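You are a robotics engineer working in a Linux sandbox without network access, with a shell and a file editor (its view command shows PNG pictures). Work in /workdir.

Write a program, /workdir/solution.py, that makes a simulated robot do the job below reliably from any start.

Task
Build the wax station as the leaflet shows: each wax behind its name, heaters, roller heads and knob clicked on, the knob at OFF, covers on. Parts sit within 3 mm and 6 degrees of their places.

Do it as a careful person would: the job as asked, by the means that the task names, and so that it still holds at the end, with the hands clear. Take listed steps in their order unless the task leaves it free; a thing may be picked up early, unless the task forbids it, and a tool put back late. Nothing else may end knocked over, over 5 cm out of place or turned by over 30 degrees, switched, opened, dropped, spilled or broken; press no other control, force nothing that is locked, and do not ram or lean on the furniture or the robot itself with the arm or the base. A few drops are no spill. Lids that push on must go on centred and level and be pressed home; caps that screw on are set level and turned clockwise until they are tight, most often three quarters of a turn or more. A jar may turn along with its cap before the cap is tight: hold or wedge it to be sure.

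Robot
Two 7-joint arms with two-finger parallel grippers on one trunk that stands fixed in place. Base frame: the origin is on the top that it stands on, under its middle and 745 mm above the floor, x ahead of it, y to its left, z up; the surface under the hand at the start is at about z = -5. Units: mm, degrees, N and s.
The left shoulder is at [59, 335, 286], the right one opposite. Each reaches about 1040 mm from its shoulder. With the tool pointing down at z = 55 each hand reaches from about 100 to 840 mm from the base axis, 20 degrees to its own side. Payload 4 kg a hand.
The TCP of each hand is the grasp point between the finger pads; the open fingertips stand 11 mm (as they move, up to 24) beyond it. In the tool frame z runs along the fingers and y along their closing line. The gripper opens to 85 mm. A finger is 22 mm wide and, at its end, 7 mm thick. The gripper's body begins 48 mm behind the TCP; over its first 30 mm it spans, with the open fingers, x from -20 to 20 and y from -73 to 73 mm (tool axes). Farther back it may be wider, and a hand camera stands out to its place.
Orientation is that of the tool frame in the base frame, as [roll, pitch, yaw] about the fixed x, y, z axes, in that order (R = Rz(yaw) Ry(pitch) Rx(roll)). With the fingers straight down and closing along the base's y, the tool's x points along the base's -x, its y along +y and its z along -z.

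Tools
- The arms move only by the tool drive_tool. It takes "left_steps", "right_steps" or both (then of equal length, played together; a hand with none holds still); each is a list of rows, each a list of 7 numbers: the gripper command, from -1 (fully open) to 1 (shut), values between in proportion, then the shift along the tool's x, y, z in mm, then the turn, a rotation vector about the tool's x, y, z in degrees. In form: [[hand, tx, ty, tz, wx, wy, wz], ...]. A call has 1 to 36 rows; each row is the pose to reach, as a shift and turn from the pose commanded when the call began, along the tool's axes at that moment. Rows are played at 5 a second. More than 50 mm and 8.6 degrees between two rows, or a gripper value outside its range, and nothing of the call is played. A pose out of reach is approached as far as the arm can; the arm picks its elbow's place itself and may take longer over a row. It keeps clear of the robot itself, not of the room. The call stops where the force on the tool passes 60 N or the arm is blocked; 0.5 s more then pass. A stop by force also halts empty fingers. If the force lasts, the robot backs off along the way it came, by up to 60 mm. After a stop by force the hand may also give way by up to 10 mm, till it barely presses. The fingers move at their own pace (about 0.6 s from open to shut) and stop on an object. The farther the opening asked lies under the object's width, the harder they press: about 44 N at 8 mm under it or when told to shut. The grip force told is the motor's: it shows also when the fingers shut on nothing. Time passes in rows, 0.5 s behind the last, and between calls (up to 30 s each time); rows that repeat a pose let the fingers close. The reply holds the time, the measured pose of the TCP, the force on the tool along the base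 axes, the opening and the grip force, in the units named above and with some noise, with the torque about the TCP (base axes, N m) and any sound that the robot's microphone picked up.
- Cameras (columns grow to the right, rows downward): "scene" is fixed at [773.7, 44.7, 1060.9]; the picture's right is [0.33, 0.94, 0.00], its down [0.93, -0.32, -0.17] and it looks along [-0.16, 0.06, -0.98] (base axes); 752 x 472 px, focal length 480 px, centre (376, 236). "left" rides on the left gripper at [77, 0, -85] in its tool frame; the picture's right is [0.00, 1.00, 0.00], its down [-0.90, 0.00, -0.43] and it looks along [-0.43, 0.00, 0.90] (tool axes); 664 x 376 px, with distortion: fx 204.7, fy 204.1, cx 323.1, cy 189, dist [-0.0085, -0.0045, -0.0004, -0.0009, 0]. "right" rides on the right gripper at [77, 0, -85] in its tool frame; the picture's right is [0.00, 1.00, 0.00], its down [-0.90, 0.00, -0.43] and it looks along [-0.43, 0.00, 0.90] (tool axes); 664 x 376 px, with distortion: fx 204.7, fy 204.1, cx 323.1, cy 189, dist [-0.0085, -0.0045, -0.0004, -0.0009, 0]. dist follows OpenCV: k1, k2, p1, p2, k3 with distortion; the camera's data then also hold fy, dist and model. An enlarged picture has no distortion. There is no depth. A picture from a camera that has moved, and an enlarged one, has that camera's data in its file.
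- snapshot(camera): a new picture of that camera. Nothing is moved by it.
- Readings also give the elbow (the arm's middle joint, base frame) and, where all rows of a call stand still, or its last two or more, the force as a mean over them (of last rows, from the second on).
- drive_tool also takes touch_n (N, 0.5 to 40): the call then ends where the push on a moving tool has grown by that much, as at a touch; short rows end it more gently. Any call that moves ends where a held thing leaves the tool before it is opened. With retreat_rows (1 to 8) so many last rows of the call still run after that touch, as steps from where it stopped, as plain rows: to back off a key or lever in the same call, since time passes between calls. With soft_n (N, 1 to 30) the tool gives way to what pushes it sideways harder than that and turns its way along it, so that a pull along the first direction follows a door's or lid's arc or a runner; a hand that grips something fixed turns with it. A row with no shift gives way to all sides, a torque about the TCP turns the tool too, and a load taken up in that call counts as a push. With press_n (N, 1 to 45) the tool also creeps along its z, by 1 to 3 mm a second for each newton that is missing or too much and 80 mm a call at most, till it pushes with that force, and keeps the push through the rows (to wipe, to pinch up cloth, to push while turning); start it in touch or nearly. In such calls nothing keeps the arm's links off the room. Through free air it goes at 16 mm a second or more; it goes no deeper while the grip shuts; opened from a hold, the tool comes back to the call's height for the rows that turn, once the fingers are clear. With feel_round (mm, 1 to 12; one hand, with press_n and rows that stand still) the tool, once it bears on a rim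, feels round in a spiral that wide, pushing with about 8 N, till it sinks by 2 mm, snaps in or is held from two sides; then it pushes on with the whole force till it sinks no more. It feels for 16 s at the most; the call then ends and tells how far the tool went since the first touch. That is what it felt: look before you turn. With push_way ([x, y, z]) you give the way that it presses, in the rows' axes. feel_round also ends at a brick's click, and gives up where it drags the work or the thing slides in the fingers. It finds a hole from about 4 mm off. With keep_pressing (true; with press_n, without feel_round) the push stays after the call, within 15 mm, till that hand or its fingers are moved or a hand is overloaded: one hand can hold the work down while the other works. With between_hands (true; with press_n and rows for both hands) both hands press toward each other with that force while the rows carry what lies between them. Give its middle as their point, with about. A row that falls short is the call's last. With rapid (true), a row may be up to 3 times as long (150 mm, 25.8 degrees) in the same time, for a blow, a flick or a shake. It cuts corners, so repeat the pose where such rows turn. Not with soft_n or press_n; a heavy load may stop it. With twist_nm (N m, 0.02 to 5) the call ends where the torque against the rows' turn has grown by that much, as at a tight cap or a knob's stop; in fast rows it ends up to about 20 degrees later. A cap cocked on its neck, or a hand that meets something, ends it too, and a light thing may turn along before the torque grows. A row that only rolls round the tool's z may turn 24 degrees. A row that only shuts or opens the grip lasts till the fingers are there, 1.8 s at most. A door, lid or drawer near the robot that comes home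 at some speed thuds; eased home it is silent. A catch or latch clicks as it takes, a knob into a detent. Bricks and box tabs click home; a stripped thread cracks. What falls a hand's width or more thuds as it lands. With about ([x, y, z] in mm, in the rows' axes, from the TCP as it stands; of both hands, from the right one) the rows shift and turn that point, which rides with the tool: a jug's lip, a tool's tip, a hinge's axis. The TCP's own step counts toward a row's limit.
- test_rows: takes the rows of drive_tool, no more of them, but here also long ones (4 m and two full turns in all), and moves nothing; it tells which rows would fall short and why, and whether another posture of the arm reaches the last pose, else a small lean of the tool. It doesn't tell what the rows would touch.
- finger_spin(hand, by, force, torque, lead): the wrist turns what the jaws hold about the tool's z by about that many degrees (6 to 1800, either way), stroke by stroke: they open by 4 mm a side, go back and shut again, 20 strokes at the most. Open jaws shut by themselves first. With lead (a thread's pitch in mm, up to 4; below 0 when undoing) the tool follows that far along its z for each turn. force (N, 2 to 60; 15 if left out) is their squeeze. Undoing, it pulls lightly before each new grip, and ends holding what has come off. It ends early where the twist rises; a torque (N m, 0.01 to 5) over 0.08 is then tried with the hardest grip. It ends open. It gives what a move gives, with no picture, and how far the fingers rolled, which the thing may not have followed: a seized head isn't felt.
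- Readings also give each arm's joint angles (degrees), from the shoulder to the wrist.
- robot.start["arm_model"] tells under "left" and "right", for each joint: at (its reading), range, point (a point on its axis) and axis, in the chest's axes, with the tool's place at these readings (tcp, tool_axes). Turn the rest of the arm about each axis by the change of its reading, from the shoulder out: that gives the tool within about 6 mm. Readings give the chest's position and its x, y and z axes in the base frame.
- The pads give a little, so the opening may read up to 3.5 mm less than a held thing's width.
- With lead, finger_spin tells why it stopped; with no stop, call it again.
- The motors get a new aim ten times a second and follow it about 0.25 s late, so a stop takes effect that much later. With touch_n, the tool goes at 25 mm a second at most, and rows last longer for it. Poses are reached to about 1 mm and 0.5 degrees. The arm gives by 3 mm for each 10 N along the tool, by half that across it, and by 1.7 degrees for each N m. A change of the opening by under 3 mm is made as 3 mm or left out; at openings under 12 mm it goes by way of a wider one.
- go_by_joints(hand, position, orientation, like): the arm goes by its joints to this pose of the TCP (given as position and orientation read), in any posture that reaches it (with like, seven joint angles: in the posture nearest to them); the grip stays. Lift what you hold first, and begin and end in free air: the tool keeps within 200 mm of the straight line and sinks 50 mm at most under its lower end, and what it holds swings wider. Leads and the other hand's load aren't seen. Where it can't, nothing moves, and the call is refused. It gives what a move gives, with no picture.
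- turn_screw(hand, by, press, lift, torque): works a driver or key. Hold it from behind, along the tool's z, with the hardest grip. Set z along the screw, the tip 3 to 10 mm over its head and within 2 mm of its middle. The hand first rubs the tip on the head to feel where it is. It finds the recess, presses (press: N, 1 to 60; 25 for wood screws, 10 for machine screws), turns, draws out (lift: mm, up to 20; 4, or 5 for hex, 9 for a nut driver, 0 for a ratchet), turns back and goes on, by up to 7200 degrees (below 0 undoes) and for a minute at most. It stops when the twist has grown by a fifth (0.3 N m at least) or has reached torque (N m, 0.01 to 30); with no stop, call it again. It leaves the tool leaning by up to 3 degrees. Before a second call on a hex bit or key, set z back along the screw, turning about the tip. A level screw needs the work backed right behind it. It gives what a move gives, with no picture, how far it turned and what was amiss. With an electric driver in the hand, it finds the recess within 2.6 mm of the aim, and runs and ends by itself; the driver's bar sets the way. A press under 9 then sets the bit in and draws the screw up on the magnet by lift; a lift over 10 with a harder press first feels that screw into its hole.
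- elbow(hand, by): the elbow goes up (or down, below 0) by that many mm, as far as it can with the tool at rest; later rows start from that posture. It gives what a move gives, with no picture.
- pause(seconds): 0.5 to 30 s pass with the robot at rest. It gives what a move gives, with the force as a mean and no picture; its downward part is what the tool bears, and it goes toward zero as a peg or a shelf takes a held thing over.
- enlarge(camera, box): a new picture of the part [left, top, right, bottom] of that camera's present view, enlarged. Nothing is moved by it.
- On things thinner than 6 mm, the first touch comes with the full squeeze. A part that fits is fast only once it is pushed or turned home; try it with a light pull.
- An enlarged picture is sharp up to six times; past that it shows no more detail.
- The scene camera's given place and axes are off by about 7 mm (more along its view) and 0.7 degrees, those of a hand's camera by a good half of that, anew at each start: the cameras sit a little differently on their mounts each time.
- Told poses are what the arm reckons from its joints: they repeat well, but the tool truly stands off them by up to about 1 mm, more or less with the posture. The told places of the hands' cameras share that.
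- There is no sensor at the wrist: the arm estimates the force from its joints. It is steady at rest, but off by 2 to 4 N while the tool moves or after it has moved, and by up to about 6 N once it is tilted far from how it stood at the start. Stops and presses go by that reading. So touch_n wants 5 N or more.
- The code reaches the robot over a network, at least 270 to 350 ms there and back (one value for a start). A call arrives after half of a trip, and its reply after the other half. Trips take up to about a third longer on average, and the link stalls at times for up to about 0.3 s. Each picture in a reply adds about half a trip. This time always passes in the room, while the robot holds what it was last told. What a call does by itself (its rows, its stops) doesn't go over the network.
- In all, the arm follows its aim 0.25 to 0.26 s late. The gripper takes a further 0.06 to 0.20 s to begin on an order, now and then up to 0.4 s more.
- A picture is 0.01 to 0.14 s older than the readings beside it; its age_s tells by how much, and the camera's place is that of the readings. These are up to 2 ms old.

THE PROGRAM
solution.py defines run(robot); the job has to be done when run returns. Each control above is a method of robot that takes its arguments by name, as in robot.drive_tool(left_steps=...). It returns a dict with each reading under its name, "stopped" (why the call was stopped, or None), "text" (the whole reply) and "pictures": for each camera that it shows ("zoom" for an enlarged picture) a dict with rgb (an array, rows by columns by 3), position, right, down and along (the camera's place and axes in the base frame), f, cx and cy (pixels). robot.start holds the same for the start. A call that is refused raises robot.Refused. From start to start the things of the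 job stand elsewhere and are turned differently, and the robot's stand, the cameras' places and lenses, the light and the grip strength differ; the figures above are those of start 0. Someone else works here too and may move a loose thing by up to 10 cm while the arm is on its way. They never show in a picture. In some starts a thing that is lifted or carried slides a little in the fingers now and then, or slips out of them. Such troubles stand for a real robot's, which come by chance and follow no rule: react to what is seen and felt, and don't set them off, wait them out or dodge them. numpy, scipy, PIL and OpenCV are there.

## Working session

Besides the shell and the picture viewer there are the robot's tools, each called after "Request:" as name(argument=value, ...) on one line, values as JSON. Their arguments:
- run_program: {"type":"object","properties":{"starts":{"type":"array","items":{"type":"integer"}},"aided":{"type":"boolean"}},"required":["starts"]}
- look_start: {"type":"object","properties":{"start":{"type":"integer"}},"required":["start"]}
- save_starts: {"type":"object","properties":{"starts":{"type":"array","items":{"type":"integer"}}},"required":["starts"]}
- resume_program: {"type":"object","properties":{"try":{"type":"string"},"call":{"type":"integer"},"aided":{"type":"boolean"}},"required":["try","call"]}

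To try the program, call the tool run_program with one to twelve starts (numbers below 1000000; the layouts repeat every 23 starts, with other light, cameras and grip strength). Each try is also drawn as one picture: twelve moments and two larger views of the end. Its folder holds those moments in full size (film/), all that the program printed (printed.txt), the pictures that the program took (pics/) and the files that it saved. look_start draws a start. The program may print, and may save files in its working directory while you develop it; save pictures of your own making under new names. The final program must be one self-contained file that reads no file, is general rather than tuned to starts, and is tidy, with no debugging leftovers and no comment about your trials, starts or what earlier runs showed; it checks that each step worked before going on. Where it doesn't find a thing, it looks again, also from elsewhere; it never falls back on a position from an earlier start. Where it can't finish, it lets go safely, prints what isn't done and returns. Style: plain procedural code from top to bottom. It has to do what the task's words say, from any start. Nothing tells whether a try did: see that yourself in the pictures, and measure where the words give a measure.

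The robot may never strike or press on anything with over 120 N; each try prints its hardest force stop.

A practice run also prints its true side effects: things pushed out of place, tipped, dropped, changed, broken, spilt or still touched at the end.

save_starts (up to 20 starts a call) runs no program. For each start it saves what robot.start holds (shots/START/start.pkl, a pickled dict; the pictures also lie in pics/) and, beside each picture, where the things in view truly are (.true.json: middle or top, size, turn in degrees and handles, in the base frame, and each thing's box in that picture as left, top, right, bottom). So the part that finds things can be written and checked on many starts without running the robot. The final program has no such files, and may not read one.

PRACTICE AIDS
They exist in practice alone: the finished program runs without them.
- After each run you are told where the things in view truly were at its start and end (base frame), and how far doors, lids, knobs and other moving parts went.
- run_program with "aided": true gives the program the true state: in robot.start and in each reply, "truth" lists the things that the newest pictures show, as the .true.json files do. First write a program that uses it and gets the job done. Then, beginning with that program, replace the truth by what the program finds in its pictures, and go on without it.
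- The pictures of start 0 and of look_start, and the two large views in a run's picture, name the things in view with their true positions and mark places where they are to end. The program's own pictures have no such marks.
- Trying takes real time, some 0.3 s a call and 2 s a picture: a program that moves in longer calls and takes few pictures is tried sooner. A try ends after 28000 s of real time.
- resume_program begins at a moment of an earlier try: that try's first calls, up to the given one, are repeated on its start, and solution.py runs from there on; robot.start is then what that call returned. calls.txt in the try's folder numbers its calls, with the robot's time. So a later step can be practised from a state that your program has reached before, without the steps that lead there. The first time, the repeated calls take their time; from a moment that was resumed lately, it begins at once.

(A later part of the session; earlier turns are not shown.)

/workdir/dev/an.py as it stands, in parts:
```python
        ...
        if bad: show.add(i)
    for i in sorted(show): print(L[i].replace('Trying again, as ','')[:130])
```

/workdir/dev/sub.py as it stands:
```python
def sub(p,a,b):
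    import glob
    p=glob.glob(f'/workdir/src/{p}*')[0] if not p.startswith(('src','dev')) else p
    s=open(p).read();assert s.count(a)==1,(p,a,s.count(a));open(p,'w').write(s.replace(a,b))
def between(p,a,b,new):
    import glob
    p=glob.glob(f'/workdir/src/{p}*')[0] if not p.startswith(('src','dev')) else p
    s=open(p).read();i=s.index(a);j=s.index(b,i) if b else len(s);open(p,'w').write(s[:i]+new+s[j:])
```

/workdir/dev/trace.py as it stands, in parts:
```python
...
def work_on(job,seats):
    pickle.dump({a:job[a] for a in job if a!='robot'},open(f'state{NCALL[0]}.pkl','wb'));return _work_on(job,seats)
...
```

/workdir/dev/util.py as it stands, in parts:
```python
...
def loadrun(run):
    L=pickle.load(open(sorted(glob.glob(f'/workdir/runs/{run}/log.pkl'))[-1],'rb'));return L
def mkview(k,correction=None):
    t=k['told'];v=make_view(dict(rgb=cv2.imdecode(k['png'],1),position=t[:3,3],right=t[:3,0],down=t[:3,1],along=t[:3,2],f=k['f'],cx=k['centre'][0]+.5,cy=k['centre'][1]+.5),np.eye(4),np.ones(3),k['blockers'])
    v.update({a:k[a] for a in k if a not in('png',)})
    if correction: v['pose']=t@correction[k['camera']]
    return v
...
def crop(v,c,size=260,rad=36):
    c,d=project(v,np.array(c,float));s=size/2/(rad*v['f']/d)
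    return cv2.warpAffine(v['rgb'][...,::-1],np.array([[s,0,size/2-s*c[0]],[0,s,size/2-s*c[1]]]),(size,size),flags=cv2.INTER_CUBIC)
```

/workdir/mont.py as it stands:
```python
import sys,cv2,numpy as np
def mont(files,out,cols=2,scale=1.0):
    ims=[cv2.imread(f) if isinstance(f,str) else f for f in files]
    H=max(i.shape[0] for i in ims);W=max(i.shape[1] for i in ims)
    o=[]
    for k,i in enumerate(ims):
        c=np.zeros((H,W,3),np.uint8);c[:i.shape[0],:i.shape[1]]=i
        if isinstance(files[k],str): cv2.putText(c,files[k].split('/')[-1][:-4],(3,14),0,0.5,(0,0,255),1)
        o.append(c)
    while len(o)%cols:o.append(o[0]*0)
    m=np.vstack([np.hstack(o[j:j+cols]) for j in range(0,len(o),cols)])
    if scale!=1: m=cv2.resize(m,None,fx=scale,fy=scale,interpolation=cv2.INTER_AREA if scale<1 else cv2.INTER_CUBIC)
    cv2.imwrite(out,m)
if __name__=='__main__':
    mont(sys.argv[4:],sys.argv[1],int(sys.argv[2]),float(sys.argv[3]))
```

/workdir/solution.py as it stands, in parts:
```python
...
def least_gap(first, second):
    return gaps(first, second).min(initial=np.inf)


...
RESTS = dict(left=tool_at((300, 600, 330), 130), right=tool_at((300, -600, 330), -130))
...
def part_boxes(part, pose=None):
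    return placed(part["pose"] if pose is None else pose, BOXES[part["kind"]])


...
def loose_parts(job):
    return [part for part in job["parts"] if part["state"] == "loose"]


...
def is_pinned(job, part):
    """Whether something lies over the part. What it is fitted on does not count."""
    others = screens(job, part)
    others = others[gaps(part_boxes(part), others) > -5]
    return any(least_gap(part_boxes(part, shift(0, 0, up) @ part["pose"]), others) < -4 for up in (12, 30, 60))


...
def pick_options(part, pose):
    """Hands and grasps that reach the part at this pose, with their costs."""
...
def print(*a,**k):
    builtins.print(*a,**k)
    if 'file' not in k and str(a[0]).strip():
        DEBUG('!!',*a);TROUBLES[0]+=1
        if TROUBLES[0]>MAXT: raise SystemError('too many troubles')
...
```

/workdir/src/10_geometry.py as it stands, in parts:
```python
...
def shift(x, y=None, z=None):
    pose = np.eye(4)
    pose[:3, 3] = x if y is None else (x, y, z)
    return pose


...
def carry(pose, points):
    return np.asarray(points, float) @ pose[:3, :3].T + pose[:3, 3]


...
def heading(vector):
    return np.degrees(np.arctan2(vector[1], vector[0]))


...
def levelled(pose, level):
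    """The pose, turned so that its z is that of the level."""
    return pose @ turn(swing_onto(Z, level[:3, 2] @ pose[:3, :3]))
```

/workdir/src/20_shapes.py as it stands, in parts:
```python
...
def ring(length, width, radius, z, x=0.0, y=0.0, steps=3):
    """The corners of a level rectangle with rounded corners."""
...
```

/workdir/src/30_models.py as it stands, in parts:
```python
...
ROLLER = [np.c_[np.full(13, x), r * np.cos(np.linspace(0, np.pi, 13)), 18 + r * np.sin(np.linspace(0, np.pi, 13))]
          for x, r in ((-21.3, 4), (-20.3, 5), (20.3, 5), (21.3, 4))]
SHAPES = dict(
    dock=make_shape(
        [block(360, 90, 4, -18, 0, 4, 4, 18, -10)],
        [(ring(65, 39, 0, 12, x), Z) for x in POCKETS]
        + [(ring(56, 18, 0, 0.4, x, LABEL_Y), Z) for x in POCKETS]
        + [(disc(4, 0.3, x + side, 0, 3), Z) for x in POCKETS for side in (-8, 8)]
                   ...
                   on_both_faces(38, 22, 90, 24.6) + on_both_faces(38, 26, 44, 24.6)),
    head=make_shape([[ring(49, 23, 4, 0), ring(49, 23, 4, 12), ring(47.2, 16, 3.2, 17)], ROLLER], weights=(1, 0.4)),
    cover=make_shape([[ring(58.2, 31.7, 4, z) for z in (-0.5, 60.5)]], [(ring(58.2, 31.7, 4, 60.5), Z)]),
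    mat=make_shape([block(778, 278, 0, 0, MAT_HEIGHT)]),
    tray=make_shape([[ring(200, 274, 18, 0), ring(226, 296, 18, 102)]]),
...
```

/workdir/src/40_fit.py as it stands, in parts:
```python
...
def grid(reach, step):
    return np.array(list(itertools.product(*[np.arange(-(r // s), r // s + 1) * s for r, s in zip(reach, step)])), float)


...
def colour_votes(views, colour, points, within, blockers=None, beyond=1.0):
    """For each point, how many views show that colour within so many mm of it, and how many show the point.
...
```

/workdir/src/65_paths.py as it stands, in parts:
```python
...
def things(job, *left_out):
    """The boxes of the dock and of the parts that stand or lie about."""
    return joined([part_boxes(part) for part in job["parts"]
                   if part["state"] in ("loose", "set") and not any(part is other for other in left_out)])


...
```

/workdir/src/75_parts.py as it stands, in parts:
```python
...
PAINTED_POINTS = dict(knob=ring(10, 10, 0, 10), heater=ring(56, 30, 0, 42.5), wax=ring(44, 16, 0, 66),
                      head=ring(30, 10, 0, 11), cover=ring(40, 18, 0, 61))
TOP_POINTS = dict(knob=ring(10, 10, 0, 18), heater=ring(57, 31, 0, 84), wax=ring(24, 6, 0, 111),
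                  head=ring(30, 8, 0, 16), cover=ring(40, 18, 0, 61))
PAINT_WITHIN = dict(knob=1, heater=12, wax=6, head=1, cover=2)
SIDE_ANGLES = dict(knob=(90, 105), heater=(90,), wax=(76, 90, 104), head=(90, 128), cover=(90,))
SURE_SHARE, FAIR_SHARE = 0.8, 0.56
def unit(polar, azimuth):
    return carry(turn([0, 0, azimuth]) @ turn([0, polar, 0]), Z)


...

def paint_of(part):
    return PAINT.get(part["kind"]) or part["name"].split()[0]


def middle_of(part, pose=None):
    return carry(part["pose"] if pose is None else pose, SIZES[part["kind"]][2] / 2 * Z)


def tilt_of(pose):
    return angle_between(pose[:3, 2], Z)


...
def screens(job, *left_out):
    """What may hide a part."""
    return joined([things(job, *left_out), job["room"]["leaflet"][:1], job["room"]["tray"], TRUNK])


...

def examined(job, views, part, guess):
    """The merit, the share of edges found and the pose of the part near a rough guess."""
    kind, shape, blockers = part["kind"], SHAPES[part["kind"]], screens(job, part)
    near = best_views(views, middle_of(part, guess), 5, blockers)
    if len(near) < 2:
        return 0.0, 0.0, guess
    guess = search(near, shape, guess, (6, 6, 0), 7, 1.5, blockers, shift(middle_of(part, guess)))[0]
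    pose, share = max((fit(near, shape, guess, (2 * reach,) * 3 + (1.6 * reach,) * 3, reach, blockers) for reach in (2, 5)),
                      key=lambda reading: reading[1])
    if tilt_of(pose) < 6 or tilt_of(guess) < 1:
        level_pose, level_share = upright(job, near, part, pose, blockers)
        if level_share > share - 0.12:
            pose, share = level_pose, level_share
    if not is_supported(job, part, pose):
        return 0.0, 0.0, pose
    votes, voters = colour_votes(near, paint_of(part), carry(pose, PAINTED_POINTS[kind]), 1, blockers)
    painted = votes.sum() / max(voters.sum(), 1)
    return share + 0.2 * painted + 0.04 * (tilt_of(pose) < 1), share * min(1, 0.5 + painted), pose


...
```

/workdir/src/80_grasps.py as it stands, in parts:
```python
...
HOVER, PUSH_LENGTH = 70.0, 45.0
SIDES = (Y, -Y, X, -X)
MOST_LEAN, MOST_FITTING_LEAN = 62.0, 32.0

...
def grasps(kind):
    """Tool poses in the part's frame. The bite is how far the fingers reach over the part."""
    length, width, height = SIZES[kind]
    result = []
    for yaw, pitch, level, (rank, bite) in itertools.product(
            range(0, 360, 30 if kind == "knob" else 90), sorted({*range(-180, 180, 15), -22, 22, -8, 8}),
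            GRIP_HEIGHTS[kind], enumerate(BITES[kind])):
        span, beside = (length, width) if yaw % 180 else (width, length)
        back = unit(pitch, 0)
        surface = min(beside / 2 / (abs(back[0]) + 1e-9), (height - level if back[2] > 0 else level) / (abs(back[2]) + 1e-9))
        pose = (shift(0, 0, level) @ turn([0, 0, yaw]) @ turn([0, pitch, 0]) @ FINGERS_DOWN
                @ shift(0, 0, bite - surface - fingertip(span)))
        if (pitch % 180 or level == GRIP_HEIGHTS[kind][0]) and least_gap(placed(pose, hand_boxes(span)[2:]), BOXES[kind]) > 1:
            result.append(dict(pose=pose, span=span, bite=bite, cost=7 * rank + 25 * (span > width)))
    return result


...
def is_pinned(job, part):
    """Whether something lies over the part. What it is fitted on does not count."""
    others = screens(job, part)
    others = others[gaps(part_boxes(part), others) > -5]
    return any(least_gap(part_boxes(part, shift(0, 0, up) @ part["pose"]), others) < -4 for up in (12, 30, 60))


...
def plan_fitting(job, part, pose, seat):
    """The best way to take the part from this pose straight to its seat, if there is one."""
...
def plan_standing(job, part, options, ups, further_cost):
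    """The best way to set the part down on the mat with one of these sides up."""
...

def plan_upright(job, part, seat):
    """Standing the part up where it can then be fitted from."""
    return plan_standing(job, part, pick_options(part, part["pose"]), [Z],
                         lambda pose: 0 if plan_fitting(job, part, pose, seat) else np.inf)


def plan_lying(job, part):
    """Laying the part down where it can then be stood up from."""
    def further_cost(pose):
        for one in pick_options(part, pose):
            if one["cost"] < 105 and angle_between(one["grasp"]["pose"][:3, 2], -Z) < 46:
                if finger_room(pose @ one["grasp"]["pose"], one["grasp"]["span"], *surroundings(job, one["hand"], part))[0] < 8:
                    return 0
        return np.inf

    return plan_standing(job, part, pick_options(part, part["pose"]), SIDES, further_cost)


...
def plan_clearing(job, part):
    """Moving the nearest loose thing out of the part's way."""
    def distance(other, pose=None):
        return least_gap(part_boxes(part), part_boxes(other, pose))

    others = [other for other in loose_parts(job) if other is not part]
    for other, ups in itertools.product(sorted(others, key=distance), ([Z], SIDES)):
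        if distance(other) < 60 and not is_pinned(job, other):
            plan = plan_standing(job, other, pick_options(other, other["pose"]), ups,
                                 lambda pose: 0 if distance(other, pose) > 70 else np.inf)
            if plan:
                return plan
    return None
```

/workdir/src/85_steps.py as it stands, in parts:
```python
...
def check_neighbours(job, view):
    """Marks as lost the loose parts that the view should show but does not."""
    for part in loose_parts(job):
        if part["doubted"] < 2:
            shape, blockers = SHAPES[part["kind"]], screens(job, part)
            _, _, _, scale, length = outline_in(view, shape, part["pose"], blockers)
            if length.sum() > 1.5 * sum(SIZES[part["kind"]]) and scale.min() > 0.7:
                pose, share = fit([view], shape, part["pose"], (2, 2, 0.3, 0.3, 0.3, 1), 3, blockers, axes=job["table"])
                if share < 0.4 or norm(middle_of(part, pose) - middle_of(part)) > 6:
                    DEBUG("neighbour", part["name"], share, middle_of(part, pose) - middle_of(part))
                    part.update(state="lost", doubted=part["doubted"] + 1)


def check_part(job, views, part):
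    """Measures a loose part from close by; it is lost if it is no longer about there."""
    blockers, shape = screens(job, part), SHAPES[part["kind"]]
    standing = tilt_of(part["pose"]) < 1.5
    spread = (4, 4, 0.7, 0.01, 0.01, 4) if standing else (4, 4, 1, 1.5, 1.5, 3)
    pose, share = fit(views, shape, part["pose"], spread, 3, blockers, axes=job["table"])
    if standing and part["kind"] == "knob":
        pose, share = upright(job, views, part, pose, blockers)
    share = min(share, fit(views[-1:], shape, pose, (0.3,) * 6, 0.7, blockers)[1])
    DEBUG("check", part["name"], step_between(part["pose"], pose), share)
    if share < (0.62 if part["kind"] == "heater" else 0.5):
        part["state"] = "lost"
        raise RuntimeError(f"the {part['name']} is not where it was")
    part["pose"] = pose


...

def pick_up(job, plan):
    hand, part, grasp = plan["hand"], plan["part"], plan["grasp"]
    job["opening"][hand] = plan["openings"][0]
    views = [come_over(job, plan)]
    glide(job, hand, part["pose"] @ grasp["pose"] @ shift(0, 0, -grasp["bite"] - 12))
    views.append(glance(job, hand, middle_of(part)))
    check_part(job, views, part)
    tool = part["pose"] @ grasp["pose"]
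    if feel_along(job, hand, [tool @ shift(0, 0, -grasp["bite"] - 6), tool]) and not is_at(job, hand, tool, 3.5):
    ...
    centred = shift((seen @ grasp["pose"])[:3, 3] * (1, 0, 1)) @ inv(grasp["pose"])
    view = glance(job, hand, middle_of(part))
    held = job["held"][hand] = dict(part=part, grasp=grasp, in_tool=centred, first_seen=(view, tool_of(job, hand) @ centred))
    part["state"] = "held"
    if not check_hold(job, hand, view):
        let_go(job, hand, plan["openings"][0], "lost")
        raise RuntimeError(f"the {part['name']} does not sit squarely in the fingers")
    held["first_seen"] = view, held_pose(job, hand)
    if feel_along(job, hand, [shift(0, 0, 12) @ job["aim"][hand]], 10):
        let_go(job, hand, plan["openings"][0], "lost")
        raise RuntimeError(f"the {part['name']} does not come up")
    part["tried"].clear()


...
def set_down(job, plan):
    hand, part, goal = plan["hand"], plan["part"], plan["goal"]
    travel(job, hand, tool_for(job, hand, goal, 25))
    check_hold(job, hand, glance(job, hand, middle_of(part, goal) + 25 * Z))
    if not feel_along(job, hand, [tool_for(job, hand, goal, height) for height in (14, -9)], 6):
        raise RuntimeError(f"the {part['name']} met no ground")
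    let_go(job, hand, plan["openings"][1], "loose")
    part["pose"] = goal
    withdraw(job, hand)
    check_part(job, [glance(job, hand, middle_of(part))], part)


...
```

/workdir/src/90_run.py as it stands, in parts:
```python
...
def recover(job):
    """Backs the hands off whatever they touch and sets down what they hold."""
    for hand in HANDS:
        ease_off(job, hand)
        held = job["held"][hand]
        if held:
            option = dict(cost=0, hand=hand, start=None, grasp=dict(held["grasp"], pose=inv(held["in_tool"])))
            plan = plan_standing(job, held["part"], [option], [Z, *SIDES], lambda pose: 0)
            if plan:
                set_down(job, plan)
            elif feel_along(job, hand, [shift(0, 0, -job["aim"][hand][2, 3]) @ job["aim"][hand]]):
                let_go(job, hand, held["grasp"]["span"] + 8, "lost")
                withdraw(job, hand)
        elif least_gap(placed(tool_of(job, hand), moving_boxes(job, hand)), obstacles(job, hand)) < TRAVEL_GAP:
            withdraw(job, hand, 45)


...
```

```bash
cd /workdir && cat > dev/final.sh <<'E'
#!/bin/bash
cd /workdir; cat src/*.py | grep -v '^ *DEBUG(' > solution.py; python3 -m py_compile solution.py
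E
chmod +x dev/final.sh
python3 dev/an.py 023_start13 | head -50
cat > dev/m_one.py <<'E'
# usage: m_one.py run call : loads the state
exec(open('/workdir/dev/util.py').read())
def DEBUG(*a): print(' ',*[round(float(x),2) if isinstance(x,(float,np.floating)) else x.round(1).tolist() if isinstance(x,np.ndarray) else x for x in a])
def state(run,call):
    job=pickle.load(open(f'/workdir/runs/{run}/state{call}.pkl','rb'));job['aim']=dict(RESTS);return job
E
cat > /tmp/a.py <<'E'
exec(open('/workdir/dev/m_one.py').read())
job=state('023_start13',214)
p=[p for p in loose_parts(job) if p['kind']=='heater'][0]
print(p['pose'],inv(job['table'])@p['pose'],job['table'])
print('pinned',is_pinned(job,p))
for n,b in job['room'].items(): print(n,least_gap(part_boxes(p),b))
for q in loose_parts(job): print(q['name'],round(least_gap(part_boxes(p),part_boxes(q))),end=', ')
print(len(pick_options(p,p['pose'])))
E
python3 /tmp/a.py
```

```text
== 023_start13 
c84 v26 t165 PLAN fit knob off right 72.45 [44, 44] 14 [0.0 15.0 0.0]
c146 v39 t292 note DROP heater 6 18
c146 v39 t292 !! the heater slipped out of the fingers.
c156 v44 t306 heater 0 [495.6 -323.1 43.8] 0.14 1.2 0.97
c185 v52 t361 note DROP heater 7 17
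c185 v52 t361 !! the heater slipped out of the fingers.
c195 v57 t376 heater 1 [424.4 -453.8 20.2] 89.97 1.12 0.92
c214 v62 t412 !! no heater can be taken.
c214 v62 t412 !! no heater can be taken.
c214 v62 t412 !! no heater can be taken.
c214 v62 t412 !! no heater can be taken.
c214 v62 t412 !! no heater can be taken.
c214 v62 t412 !! no heater can be taken.
c214 v62 t412 !! no heater can be taken.
c214 v62 t412 !! no heater can be taken.
c214 v62 t412 !! no heater can be taken.
c214 v62 t412 !! no heater can be taken.
c230 v67 t443 slid rose wax [0.4 0.3 -5.3 0.2 -0.2 -0.2] [4.6 6.5 4.7 3.1 4.0 4.6]
c232 v68 t445 slid rose wax [0.3 0.2 -5.0 0.1 -0.3 -0.2] [4.7 6.4 6.3 5.0 5.0 4.1]
c233 v68 t448 touch [-0.1 -0.5 64.4 -0.1 0.2 0.1]
c234 v68 t457 felt [-0.5 -0.5 -0.3 0.1 0.2 -0.3]
c268 v78 t516 note DROP aloe wax 11 20
c268 v78 t516 !! the aloe wax slipped out of the fingers.
c278 v83 t530 aloe wax 0 [434.4 112.8 58.1] 0.14 0.94 0.73
c288 v87 t552 slid aloe wax [-0.8 -0.3 -3.7 -0.2 0.3 0.1] [4.8 6.3 7.0 5.5 5.0 4.7]
c290 v88 t554 slid aloe wax [-1.0 -0.1 -3.5 -0.1 0.3 0.0] [4.0 6.9 6.5 5.1 3.9 5.1]
c304 v91 t585 check roller head [-0.1 0.0 0.1 -0.0 -0.0 0.0] 0.01
c304 v91 t585 !! the roller head is not where it was.
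c313 v96 t598 roller head 0 [504.6 -292.8 13.1] 0.14 1.01 0.77
c344 v104 t657 note DROP roller head 10 18
c344 v104 t657 !! the roller head slipped out of the fingers.
c354 v109 t671 roller head 0 [504.4 -231.8 45.6] 0.14 1.07 0.83
c387 v117 t732 note DROP roller head 4 16
c387 v117 t732 !! the roller head slipped out of the fingers.
c397 v122 t747 roller head 0 [611.4 -367.5 13.1] 0.14 1.03 0.79
c448 v136 t841 note DROP cover 8 24
c448 v136 t841 !! the cover slipped out of the fingers.
c457 v141 t853 cover 2 [556.7 -109.0 67.8] 114.19 0.66 0.46
c457 v141 t853 note UNMATCHED roller cover [485.0, 275.0, 18.0] 90
c500 v157 t952 cover 1 [486.0 273.9 18.3] 90.57 0.93 0.78
c511 v160 t979 note DROP cover 2 19
c511 v160 t979 !! the cover slipped out of the fingers.
c521 v165 t996 cover 0 [595.9 266.8 32.8] 0.14 1.14 0.9
c549 v174 t1048 note DROP cover 2 13
c549 v174 t1048 !! the cover slipped out of the fingers.
c559 v179 t1062 cover 0 [598.8 175.7 33.2] 0.14 1.03 0.79
c587 v188 t1122 !! Not done: heater at HONEY, honey wax at HONEY, roller head at HONEY, cover at HONEY.
[[   0.81   -0.      0.58  399.62]
 [   0.58   -0.     -0.81 -419.27]
 [   0.      1.      0.     20.15]
 [   0.      0.      0.      1.  ]] [[   0.54   -0.     -0.84 -340.4 ]
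 [  -0.84    0.     -0.54  122.22]
 [   0.      1.     -0.     27.33]
 [   0.      0.      0.      1.  ]] [[ -0.05  -1.    -0.   506.03]
 [  1.    -0.05  -0.   -73.56]
 [  0.    -0.     1.    -6.67]
 [  0.     0.     0.     1.  ]]
pinned True
table 8.296782651765943
mat 0.30504578817937444
cloth 830.327207942156
leaflet 183.96080040997288
tray -2.1132310856550167
honey wax 494, rose wax 639, aloe wax 638, azure wax 449, heater -38, cover 624, cover 551, cover 639, cover 516, roller head 107, roller head 60, roller head 158, roller head 124, 53
```

```bash
cd /workdir && grep -n -E "cover|DROP|!!" runs/023_start5/debug.txt | sed 's/ r[0-9]* / /; s/Trying again, as //' | cut -d: -f2- | cut -c1-150 | awk 'NR>=1' | grep -v "cover [012] .* 0.0 0.0" | tail -75
```

```text
c1425 v439 t2931 check cover [0.1 -0.2 0.1 0.0 0.0 -0.2] 0.82
c1428 v440 t2936 hold cover [-0.2 -0.4 0.4 0.2 0.2 -0.3] [7.2 6.5 6.2 4.9 5.1 4.4]
c1439 v443 t2957 sits cover [-0.5 -0.0 -0.0 -0.0 0.1 -0.9] 0.65 1.0
c1439 v443 t2957 PLAN fit cover rose left 30.25 [52, 52] 22 [0.0 0.0 180.0]
c1443 v444 t2968 check cover [2.1 -0.5 0.0 -0.6 -2.1 -0.6] 0.9
c1445 v445 t2971 check cover [-1.3 -0.9 -0.6 -0.9 0.7 0.0] 0.91
c1448 v446 t2975 hold cover [-0.2 -0.1 0.3 0.1 0.5 0.2] [8.0 6.4 6.8 5.5 4.4 4.9]
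c1460 v449 t2997 sits cover [1.1 0.7 0.3 -0.0 0.0 -0.1] 0.7 1.0
c1460 v449 t2997 PLAN fit cover aloe left 30.78 [52, 52] 22 [0.0 0.0 180.0]
c1462 v450 t3002 check cover [-0.1 -0.6 -0.2 0.0 0.0 -0.2] 0.81
c1464 v451 t3004 check cover [-0.4 0.1 -0.5 -0.0 -0.0 0.0] 0.79
c1467 v452 t3009 hold cover [0.1 -0.2 0.7 0.1 -0.1 0.1] [7.4 5.8 6.3 4.1 4.8 4.6]
c1469 v452 t3014 note DROP cover 8 18
c1469 v452 t3014 !! the cover slipped out of the fingers.
c1479 v457 t3029 cover 1 [531.6 324.7 14.5] 93.85 0.82 0.66
c1479 v457 t3029 PLAN fit cover aloe left 30.87 [52, 52] 22 [0.0 0.0 180.0]
c1483 v458 t3046 check cover [-0.5 -0.7 -0.4 0.0 -0.0 -0.3] 0.87
c1485 v459 t3048 check cover [-0.5 0.0 -0.3 -0.0 0.0 0.0] 0.84
c1488 v460 t3053 hold cover [-0.1 -0.1 0.7 0.1 -0.1 0.0] [6.6 5.7 5.6 3.9 4.8 4.4]
c1490 v460 t3059 note DROP cover 8 19
c1490 v460 t3059 !! the cover slipped out of the fingers.
c1501 v465 t3075 cover 0 [577.8 243.0 28.9] 0.28 1.05 0.81
c1501 v465 t3075 PLAN fit cover aloe left 30.58 [52, 52] 22 [0.0 0.0 0.0]
c1504 v466 t3092 check cover [-0.9 -0.5 0.1 -0.0 0.0 -0.1] 0.88
c1506 v467 t3094 check cover [0.3 0.0 -0.2 -0.0 0.0 -0.1] 0.88
c1509 v468 t3099 hold cover [-0.0 -0.4 0.4 0.3 0.3 -0.2] [6.6 5.8 5.4 5.5 5.0 4.0]
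c1524 v471 t3130 sits cover [0.9 -0.5 0.1 -0.0 0.1 0.4] 0.66 1.0
c1524 v471 t3130 PLAN move cover left 125.5 [78, 78] 22 [46.7 46.7 -80.9] [367.9 -100.2 -18.8 -0.0 0.0 -90.0]
c1528 v472 t3140 check cover [-0.5 0.4 -0.2 0.3 0.5 -0.2] 0.78
c1530 v473 t3142 check cover [0.1 -0.9 -0.1 -1.2 0.0 0.2] 0.72
c1533 v474 t3146 hold cover [-0.2 -0.1 -0.6 -0.3 -0.2 0.2] [6.3 5.1 4.6 5.2 5.0 5.7]
c1543 v476 t3168 check cover [0.4 0.1 0.1 0.0 -0.0 -1.1] 0.77
c1543 v476 t3168 PLAN fit cover azure left 16.07 [52, 52] 28 [0.0 0.0 180.0]
c1546 v477 t3176 check cover [2.1 1.9 0.9 -0.0 0.0 0.2] 0.87
c1548 v478 t3178 check cover [0.2 0.1 0.6 -0.0 0.0 0.0] 0.83
c1551 v479 t3183 hold cover [-0.2 0.2 -0.9 -0.1 -0.3 -0.1] [7.3 6.6 6.3 5.1 5.2 4.9]
c1562 v482 t3203 sits cover [-0.4 1.5 -0.2 -0.0 -0.1 0.1] 0.64 0.5
c1571 v486 t3219 sits cover [-2.1 -0.1 0.1 0.0 0.2 0.2] 0.56 0.19
c1571 v486 t3219 !! the cover is not on its seat.
c1580 v491 t3232 sits cover [-1.4 -0.6 0.7 0.2 0.0 0.2] 0.79 0.12
c1580 v491 t3232 cover 0 [540.4 -13.8 51.1] 177.23 0.63 0.43
c1580 v491 t3232 cover 1 [495.0 128.5 133.0] 89.91 0.7 0.59
c1580 v491 t3232 note UNMATCHED roller cover [493.0, 127.0, 135.0] 180
c1580 v491 t3232 PLAN fit cover azure left 95.64 [52, 52] 28 [0.0 30.0 0.0]
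c1582 v492 t3248 check cover [-0.2 -1.3 -3.8 0.6 -0.6 1.2] 0.52
c1584 v493 t3250 check cover [-0.1 -0.3 -1.7 -0.2 -0.0 0.3] 0.55
c1587 v494 t3255 hold cover [-0.3 -0.7 1.9 0.2 -0.1 -0.1] [7.0 6.7 6.3 5.7 5.8 4.7]
c1600 v497 t3281 sits cover [0.2 0.8 0.0 -0.0 0.0 -0.2] 0.8 0.0
c1609 v501 t3297 sits cover [2.4 -2.2 0.2 0.0 0.0 0.2] 0.4 0.0
c1609 v501 t3297 !! the cover is not on its seat.
c1618 v506 t3309 sits cover [0.5 -0.1 -0.1 0.1 -0.1 -0.5] 0.46 0.06
c1618 v506 t3309 cover 1 [491.1 130.6 132.2] 89.04 0.77 0.67
c1618 v506 t3309 PLAN move cover left 104.13 [52, 52] 28 [0.0 60.0 0.0] [343.0 -74.9 -19.6 -0.0 0.0 -0.0]
c1620 v507 t3329 check cover [-0.6 -0.4 -2.0 0.6 -0.4 0.9] 0.77
c1622 v508 t3331 check cover [-0.0 -0.2 -1.0 -0.0 -0.4 0.7] 0.78
c1625 v509 t3336 hold cover [0.6 -0.1 -0.2 0.0 -0.1 0.1] [3.1 2.4 2.6 1.4 0.6 1.3]
c1626 v509 t3338 !! the cover does not sit squarely in the fingers.
c1636 v514 t3352 cover 0 [543.7 53.9 49.2] 0.28 0.43 0.28
c1636 v514 t3352 cover 0 [540.4 -14.2 50.6] 177.46 0.58 0.38
c1636 v514 t3352 cover 1 [491.4 130.4 132.3] 88.85 0.75 0.64
c1636 v514 t3352 PLAN move cover left 107.34 [52, 52] 22 [90.0 -0.0 155.9] [293.1 75.1 -19.6 -0.0 0.0 -0.0]
c1639 v515 t3371 check cover [-1.1 -0.2 -2.2 0.5 -0.5 -0.2] 0.97
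c1641 v516 t3373 check cover [-0.7 0.4 -0.6 0.1 -0.9 -0.1] 0.78
c1644 v517 t3378 hold cover [1.1 0.4 1.3 -0.1 -0.0 0.0] [6.5 7.6 7.3 5.8 3.4 6.0]
c1653 v519 t3396 check cover [-1.0 -0.6 -0.6 0.0 0.0 1.0] 0.62
c1653 v519 t3396 PLAN fit cover azure left 23.36 [52, 52] 28 [0.0 0.0 0.0]
c1657 v520 t3406 check cover [1.9 -0.4 -0.1 0.0 0.0 -0.5] 0.93
c1659 v521 t3408 check cover [0.5 0.0 -0.5 -0.0 0.0 -0.0] 0.86
c1662 v522 t3413 hold cover [-0.3 -0.4 1.0 0.2 0.1 -0.2] [7.0 6.0 5.5 5.7 5.2 4.2]
c1674 v525 t3433 sits cover [-0.6 -0.3 -0.1 -0.0 -0.0 -0.4] 0.71 1.0
c1675 v526 t3433 sits cover [-0.5 -0.3 -0.1 -0.0 0.0 -0.3] 0.7 1.0
c1677 v527 t3437 sits cover [0.9 -0.8 0.2 -0.0 -0.0 -0.1] 0.83 1.0
c1683 v528 t3453 sits cover [0.3 -0.6 0.1 0.0 0.0 0.2] 0.86 1.0
c1685 v529 t3455 sits cover [-0.2 0.0 -0.2 -0.1 0.1 0.0] 0.91 1.0
c1686 v529 t3460 !! Not done: azure wax at AZURE, roller head at AZURE, roller head at HONEY.
```

```bash
cd /workdir && cat > /tmp/a.py <<'E'
exec(open('/workdir/dev/m_one.py').read())
L=loadrun('023_start5');ims=[]
for n,c in [(453,(531.6,324.7,14.5)),(454,(531.6,324.7,14.5)),(455,(531.6,324.7,14.5)),(456,(531.6,324.7,14.5)),(472,(531.6,324.7,14.5)),(473,(531.6,324.7,14.5)),(482,(493,127,140)),(484,(493,127,135)),(485,(493,127,135)),(461,(577.8,243,29)),(462,(577.8,243,29)),(467,(577.8,243,29))]:
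    ims.append(crop(mkview(L['views'][n]),c,300,55))
cv2.imwrite('pics/b1.png',np.vstack([np.hstack(ims[i:i+4]) for i in (0,4,8)]))
E
python3 /tmp/a.py
```

```text
(no output)
```

View /workdir/pics/b1.png

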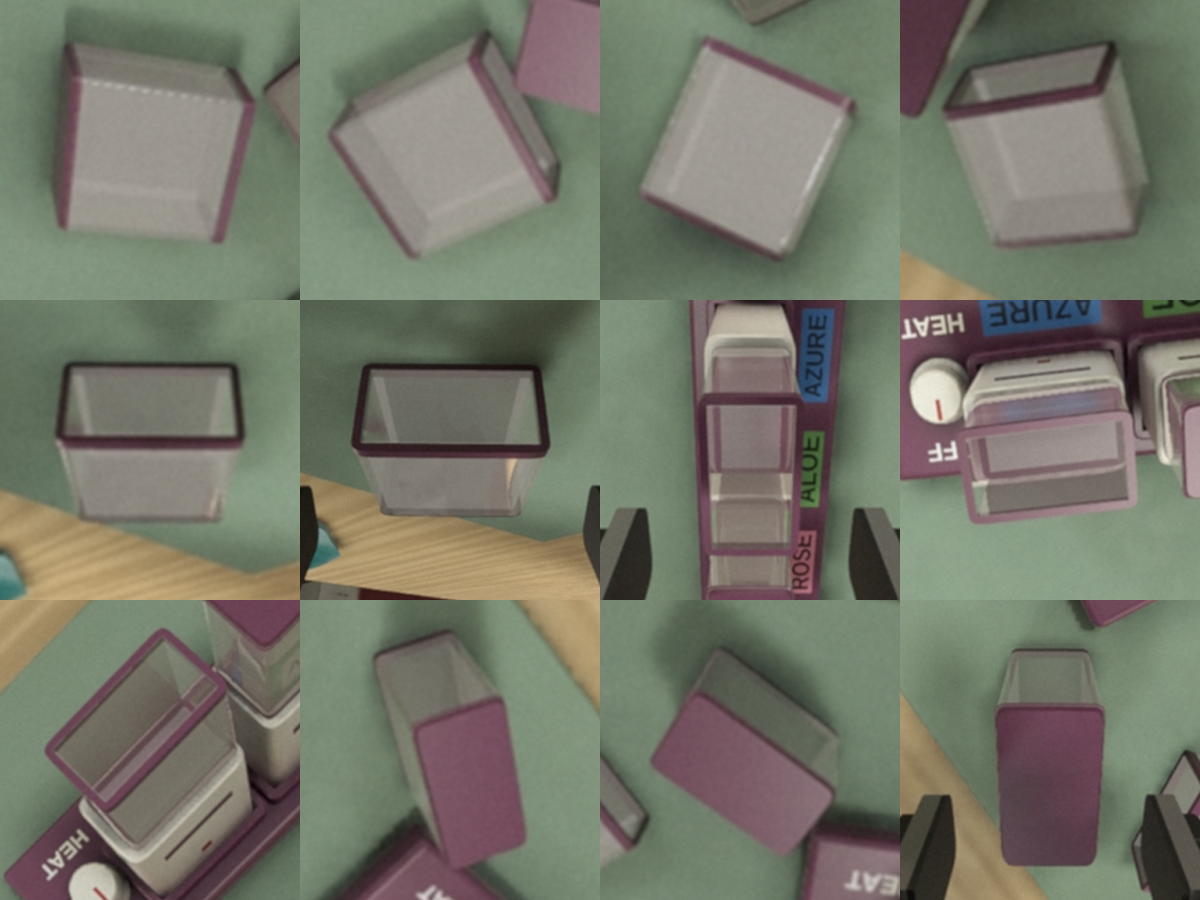

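```bash
cd /workdir && cp -r src dev/src_023 && cat > /tmp/e.py <<'E'
exec(open('/workdir/dev/sub.py').read())
sub('30','''ring(47.2, 16, 3.2, 17)], ROLLER], weights=(1, 0.4)),''','''ring(47.2, 16, 3.2, 17)], ROLLER],
                    [(ring(34, 13, 0, 0), -Z)], weights=(1, 0.4)),''')
sub('30','''for z in (-0.5, 60.5)]], [(ring(58.2, 31.7, 4, 60.5), Z)]),''','''for z in (-0.5, 60.5)]],
                     [(ring(58.2, 31.7, 4, 60.5), Z), (ring(53, 27, 0, -0.5), -Z)]),''')
sub('75','''head=ring(30, 10, 0, 11), cover=ring(40, 18, 0, 61))''','''head=ring(30, 10, 0, 11), cover=ring(30, 8, 0, 61))''')
sub('75','head=1, cover=2)','head=1, cover=16)')
sub('75','''SIDE_ANGLES = dict(knob=(90, 105), heater=(90,), wax=(76, 90, 104), head=(90, 128), cover=(90,))''',
'''SIDE_ANGLES = dict(knob=(105, 90), heater=(90,), wax=(90, 76, 104), head=(130, 90), cover=(90,))  # likeliest first''')
sub('75','''def paint_of(part):''','''def sides_of(kind):
    """What may be up when the part rests on a side."""
    return [unit(SIDE_ANGLES[kind][0], azimuth) for azimuth in (90, -90)] + [X, -X] * (kind != "knob")


def paint_of(part):''')
sub('75','''def examined(job''','''def painted_share(views, part, pose, blockers):
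    """How well the views bear out the part's colour. A cover is purple on top but not at its open foot."""
    points, right, total = PAINTED_POINTS[part["kind"]], 0.5, 1.0
    for view in views:
        end = 1
        if part["kind"] == "cover":
            eye = carry(inv(pose), view["pose"][:3, 3])
            end = int(eye[2] - points[0, 2] > 0.3 * norm(eye)) - int(eye[2] < -0.3 * norm(eye))
        votes, voters = colour_votes([view], paint_of(part), carry(pose, points * (1, 1, end > 0)), 1, blockers)
        right += (votes if end > 0 else voters - votes).sum() * abs(end)
        total += voters.sum() * abs(end)
    return right / total


def examined(job''')
sub('75','''    votes, voters = colour_votes(near, paint_of(part), carry(pose, PAINTED_POINTS[kind]), 1, blockers)
    painted = votes.sum() / max(voters.sum(), 1)
''','''    painted = painted_share(near, part, pose, blockers)
''')
sub('80','SIDES = (Y, -Y, X, -X)\n','')
sub('80','''    others = screens(job, part)
    others = others[gaps''','''    others = things(job, part)
    others = others[gaps''')
between('80','def plan_upright','def plan_lying','''def settled(job, part, pose):
    """A part that is let go a little tilted rocks onto its foot."""
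    points = SHAPES[part["kind"]]["edges"][0]
    pivot = points[carry(pose, points)[:, 2].argmin()]
    return levelled(pose @ shift(pivot), job["table"]) @ shift(-pivot) if tilt_of(pose) < 40 else pose


def plan_upright(job, part, seat):
    """Standing the part up where it can then be fitted from. A squat part need not be turned all the way."""
    def further_cost(pose):
        return 0 if plan_fitting(job, part, settled(job, part, pose), seat) else np.inf

    options, azimuth = pick_options(part, part["pose"]), heading(part["pose"][2, :3])
    if part["kind"] != "knob":
        azimuth = np.copysign(90, azimuth)
    plans = (plan_standing(job, part, options, [unit(tilt, azimuth)], further_cost)
             for tilt in ((0, 18, 26, 32) if part["kind"] in ("knob", "head") else (0,)))
    return next(filter(None, plans), None)


''')
sub('80','pick_options(part, part["pose"]), SIDES, further_cost)','pick_options(part, part["pose"]), sides_of(part["kind"]), further_cost)')
sub('80','''    for other, ups in itertools.product(sorted(others, key=distance), ([Z], SIDES)):
        if distance(other) < 60 and not is_pinned(job, other):
            plan = plan_standing(job, other, pick_options(other, other["pose"]), ups,
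''','''    for other, stands in itertools.product(sorted(others, key=distance), (True, False)):
        if distance(other) < 60 and not is_pinned(job, other):
            ups = [Z] if stands else sides_of(other["kind"])
            plan = plan_standing(job, other, pick_options(other, other["pose"]), ups,
''')
sub('80','-22, 22, -8, 8}','-68, 68, -22, 22, -8, 8}')
sub('90','[Z, *SIDES]','[Z, *sides_of(held["part"]["kind"])]')
sub('85','''    part["pose"] = goal
    withdraw''','''    part["pose"] = settled(job, part, goal)
    withdraw''')
sub('85','''    if share < (0.62 if part["kind"] == "heater" else 0.5):
        part["state"] = "lost"
''','''    upturned = part["kind"] == "cover" and painted_share(views, part, pose, blockers) < 0.3
    if upturned or share < (0.62 if part["kind"] == "heater" else 0.5) - 0.08 * min(part["doubted"], 2):
        part.update(state="lost", doubted=part["doubted"] + 1)
''')
sub('85','if share < 0.4 or norm','if share < 0.32 or norm')
sub('85','''def pick_up(job, plan):''','''def first_lift(job, part):
    """Straight up, or slanted if the tray's wall overhangs the part."""
    def cost(lift):
        raised = part_boxes(part, shift(lift + 60 * Z) @ part["pose"])
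        return norm(lift[:2]) - 3 * min(0, least_gap(raised, job["room"]["tray"]))

    return min(grid((16, 16, 0), (4, 4, 1)) + 12 * Z, key=cost)


def pick_up(job, plan):''')
sub('85','[shift(0, 0, 12) @ job["aim"][hand]], 10)','[shift(first_lift(job, part)) @ job["aim"][hand]], 10)')
sub('85','''    part["tried"].clear()
''','''    part.update(tried=[], doubted=0)
''')
E
python3 /tmp/e.py && cat > /tmp/a.py <<'E'
exec(open('/workdir/dev/m_one.py').read())
def pick_up(job,plan): print('   lift',first_lift(job,plan['part']))
set_down=push=lambda j,p:None
fit_on=lambda j,p,s:None
import re
for r in ('023_start13','023_start5'):
  for f in sorted(glob.glob(f'runs/{r}/state*.pkl'),key=lambda f:(len(f),f)):
    c=int(re.findall(r'state(\d+)',f)[0]);job=state(r,c)
    for seats in job['steps']:
        un=[s for s in seats if not s['done'] and s['on']['part'] is not None]
        P=[p for p in loose_parts(job) if un and p['name']==un[0]['name']]
        if P: break
    if P and (all(tilt_of(p['pose'])>10 for p in P)) and (r=='023_start5' and c<1400 or c==214):
        print(r,c,[(p['name'],middle_of(p).round(),round(tilt_of(p['pose']))) for p in P]);t=time.time()
        try: work_on(job,un)
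        except RuntimeError as e: print('  !!',e)
        print('   %.0f s'%(time.time()-t))
E
python3 /tmp/a.py
```

```text
023_start13 214 [('heater', array([ 424., -454.,   20.]), 90)]
  PLAN move heater left 118.41 [84, 84] 30 [-90.7, 90.7, 52.4] [-139.8, 99.9, -0.5, 69.3, -69.2, -69.2]
   lift [ 0.  8. 12.]
   1 s
023_start5 219 [('knob', array([276., 164.,   4.]), 104)]
  PLAN move knob left 102.69 [50, 50] 12 [-76.5, -44.2, -99.7] [163.4, 97.4, -12.3, 19.8, 33.0, 116.3]
   lift [ 0.  0. 12.]
   1 s
023_start5 245 [('knob', array([408., 114.,  12.]), 89)]
  PLAN move knob right 119.6 [44, 50] 12 [-35.2, -35.2, -84.9] [42.9, 99.9, -20.1, -0.0, -0.0, 90.0]
   lift [ 0.  0. 12.]
   1 s
023_start5 405 [('heater', array([404., -97.,  17.]), 90), ('heater', array([ 427., -228.,   30.]), 90), ('heater', array([ 392., -333.,   30.]), 90)]
  PLAN move heater right 137.61 [78, 84] 30 [-35.2, -35.2, -84.9] [-132.5, 100.0, -20.4, -0.0, 0.0, -89.9]
   lift [ 0.  0. 12.]
   1 s
023_start5 443 [('heater', array([ 427., -228.,   30.]), 90), ('heater', array([ 392., -333.,   30.]), 90)]
  PLAN move heater right 87.66 [58, 58] 30 [90.0, -0.0, 155.9] [-132.4, 99.5, -19.7, -0.0, -0.0, -149.9]
   lift [ 0.  0. 12.]
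   0 s
023_start5 486 [('heater', array([ 392., -333.,   30.]), 90)]
  PLAN move heater right 25.69 [58, 58] 30 [0.0, 105.0, 0.0] [-344.1, 78.3, 12.0, -110.4, -29.7, -110.3]
   lift [ 0.  0. 12.]
   1 s
023_start5 502 [('heater', array([ 404., -294.,   28.]), 91)]
  PLAN move heater right 103.68 [58, 58] 30 [90.0, -0.0, 155.9] [-332.3, 74.6, -20.0, -0.0, 0.0, 0.1]
   lift [ 0.  0. 12.]
   0 s
023_start5 1009 [('rose wax', array([386., 277.,  10.]), 90)]
  PLAN move rose wax right 154.39 [70, 70] 15 [-46.7, 46.7, 80.9] [367.8, 50.2, -19.1, -0.0, -0.0, 90.1]
   lift [ 0.  0. 12.]
   1 s
023_start5 1175 [('roller head', array([ 518., -223.,   11.]), 118), ('roller head', array([ 561., -196.,    8.]), 134)]
  PLAN move roller head right 148.47 [69, 69] 14 [-69.3, 69.3, 69.3] [-51.9, 103.1, -14.3, 29.0, -16.7, -58.3]
   lift [ 0.  0. 12.]
   0 s
023_start5 1186 [('roller head', array([ 513., -224.,    7.]), 130), ('roller head', array([ 561., -196.,    8.]), 134)]
  PLAN move roller head right 45.83 [20, 20] None [-109.5, -80.6, -38.3] [-249.9, 25.3, -3.3, 5.6, 162.6, 75.6]
   10 s
023_start5 1209 [('roller head', array([ 513., -224.,    7.]), 130), ('roller head', array([ 561., -196.,    8.]), 134)]
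  PLAN move roller head right 45.89 [20, 20] None [-109.3, -80.3, -39.5] [-249.9, 25.1, -3.5, -5.7, -162.6, -76.5]
   10 s
023_start5 1229 [('roller head', array([ 479., -219.,   10.]), 90), ('roller head', array([ 561., -196.,    8.]), 134)]
  PLAN move roller head right 146.74 [69, 69] 14 [-35.2, -35.2, -84.9] [-232.2, 99.7, -20.4, 0.0, 0.0, 150.1]
   lift [ 0.  0. 12.]
   0 s
023_start5 1248 [('roller head', array([ 480., -218.,    8.]), 130), ('roller head', array([ 561., -196.,    8.]), 134)]
  PLAN move roller head left 170.64 [69, 69] 14 [-69.3, 69.3, 69.3] [-307.1, -44.3, -14.2, 32.0, 0.0, 0.1]
   lift [ 0.  0. 12.]
   0 s
023_start5 1286 [('roller head', array([ 412., -294.,    8.]), 130), ('roller head', array([ 561., -196.,    8.]), 134)]
  PLAN move roller head right 158.52 [69, 69] 14 [-69.3, 69.3, 69.3] [-51.9, 103.0, -14.0, 29.0, -16.7, -58.4]
   lift [ 0.  0. 12.]
   0 s
023_start5 1319 [('roller head', array([ 451., -237.,    8.]), 129), ('roller head', array([ 561., -196.,    8.]), 134)]
  PLAN move roller head right 157.51 [69, 69] 14 [-69.3, 69.3, 69.3] [-52.1, 103.1, -14.3, 29.0, -16.7, -58.3]
   lift [ 0.  0. 12.]
   0 s
023_start5 1345 [('roller head', array([ 448., -240.,    8.]), 130), ('roller head', array([ 561., -196.,    8.]), 134)]
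  PLAN move roller head left 22.5 [20, 20] None [-97.2, -74.5, -50.0] [-245.1, 91.0, -2.6, 39.3, 147.1, 68.2]
   10 s
023_start5 1387 [('roller head', array([ 413., -294.,    8.]), 130), ('roller head', array([ 561., -196.,    8.]), 134)]
  PLAN move roller head right 158.56 [69, 69] 14 [-69.3, 69.3, 69.3] [-51.8, 103.0, -14.2, 29.0, -16.7, -58.4]
   lift [ 0.  0. 12.]
   0 s
```

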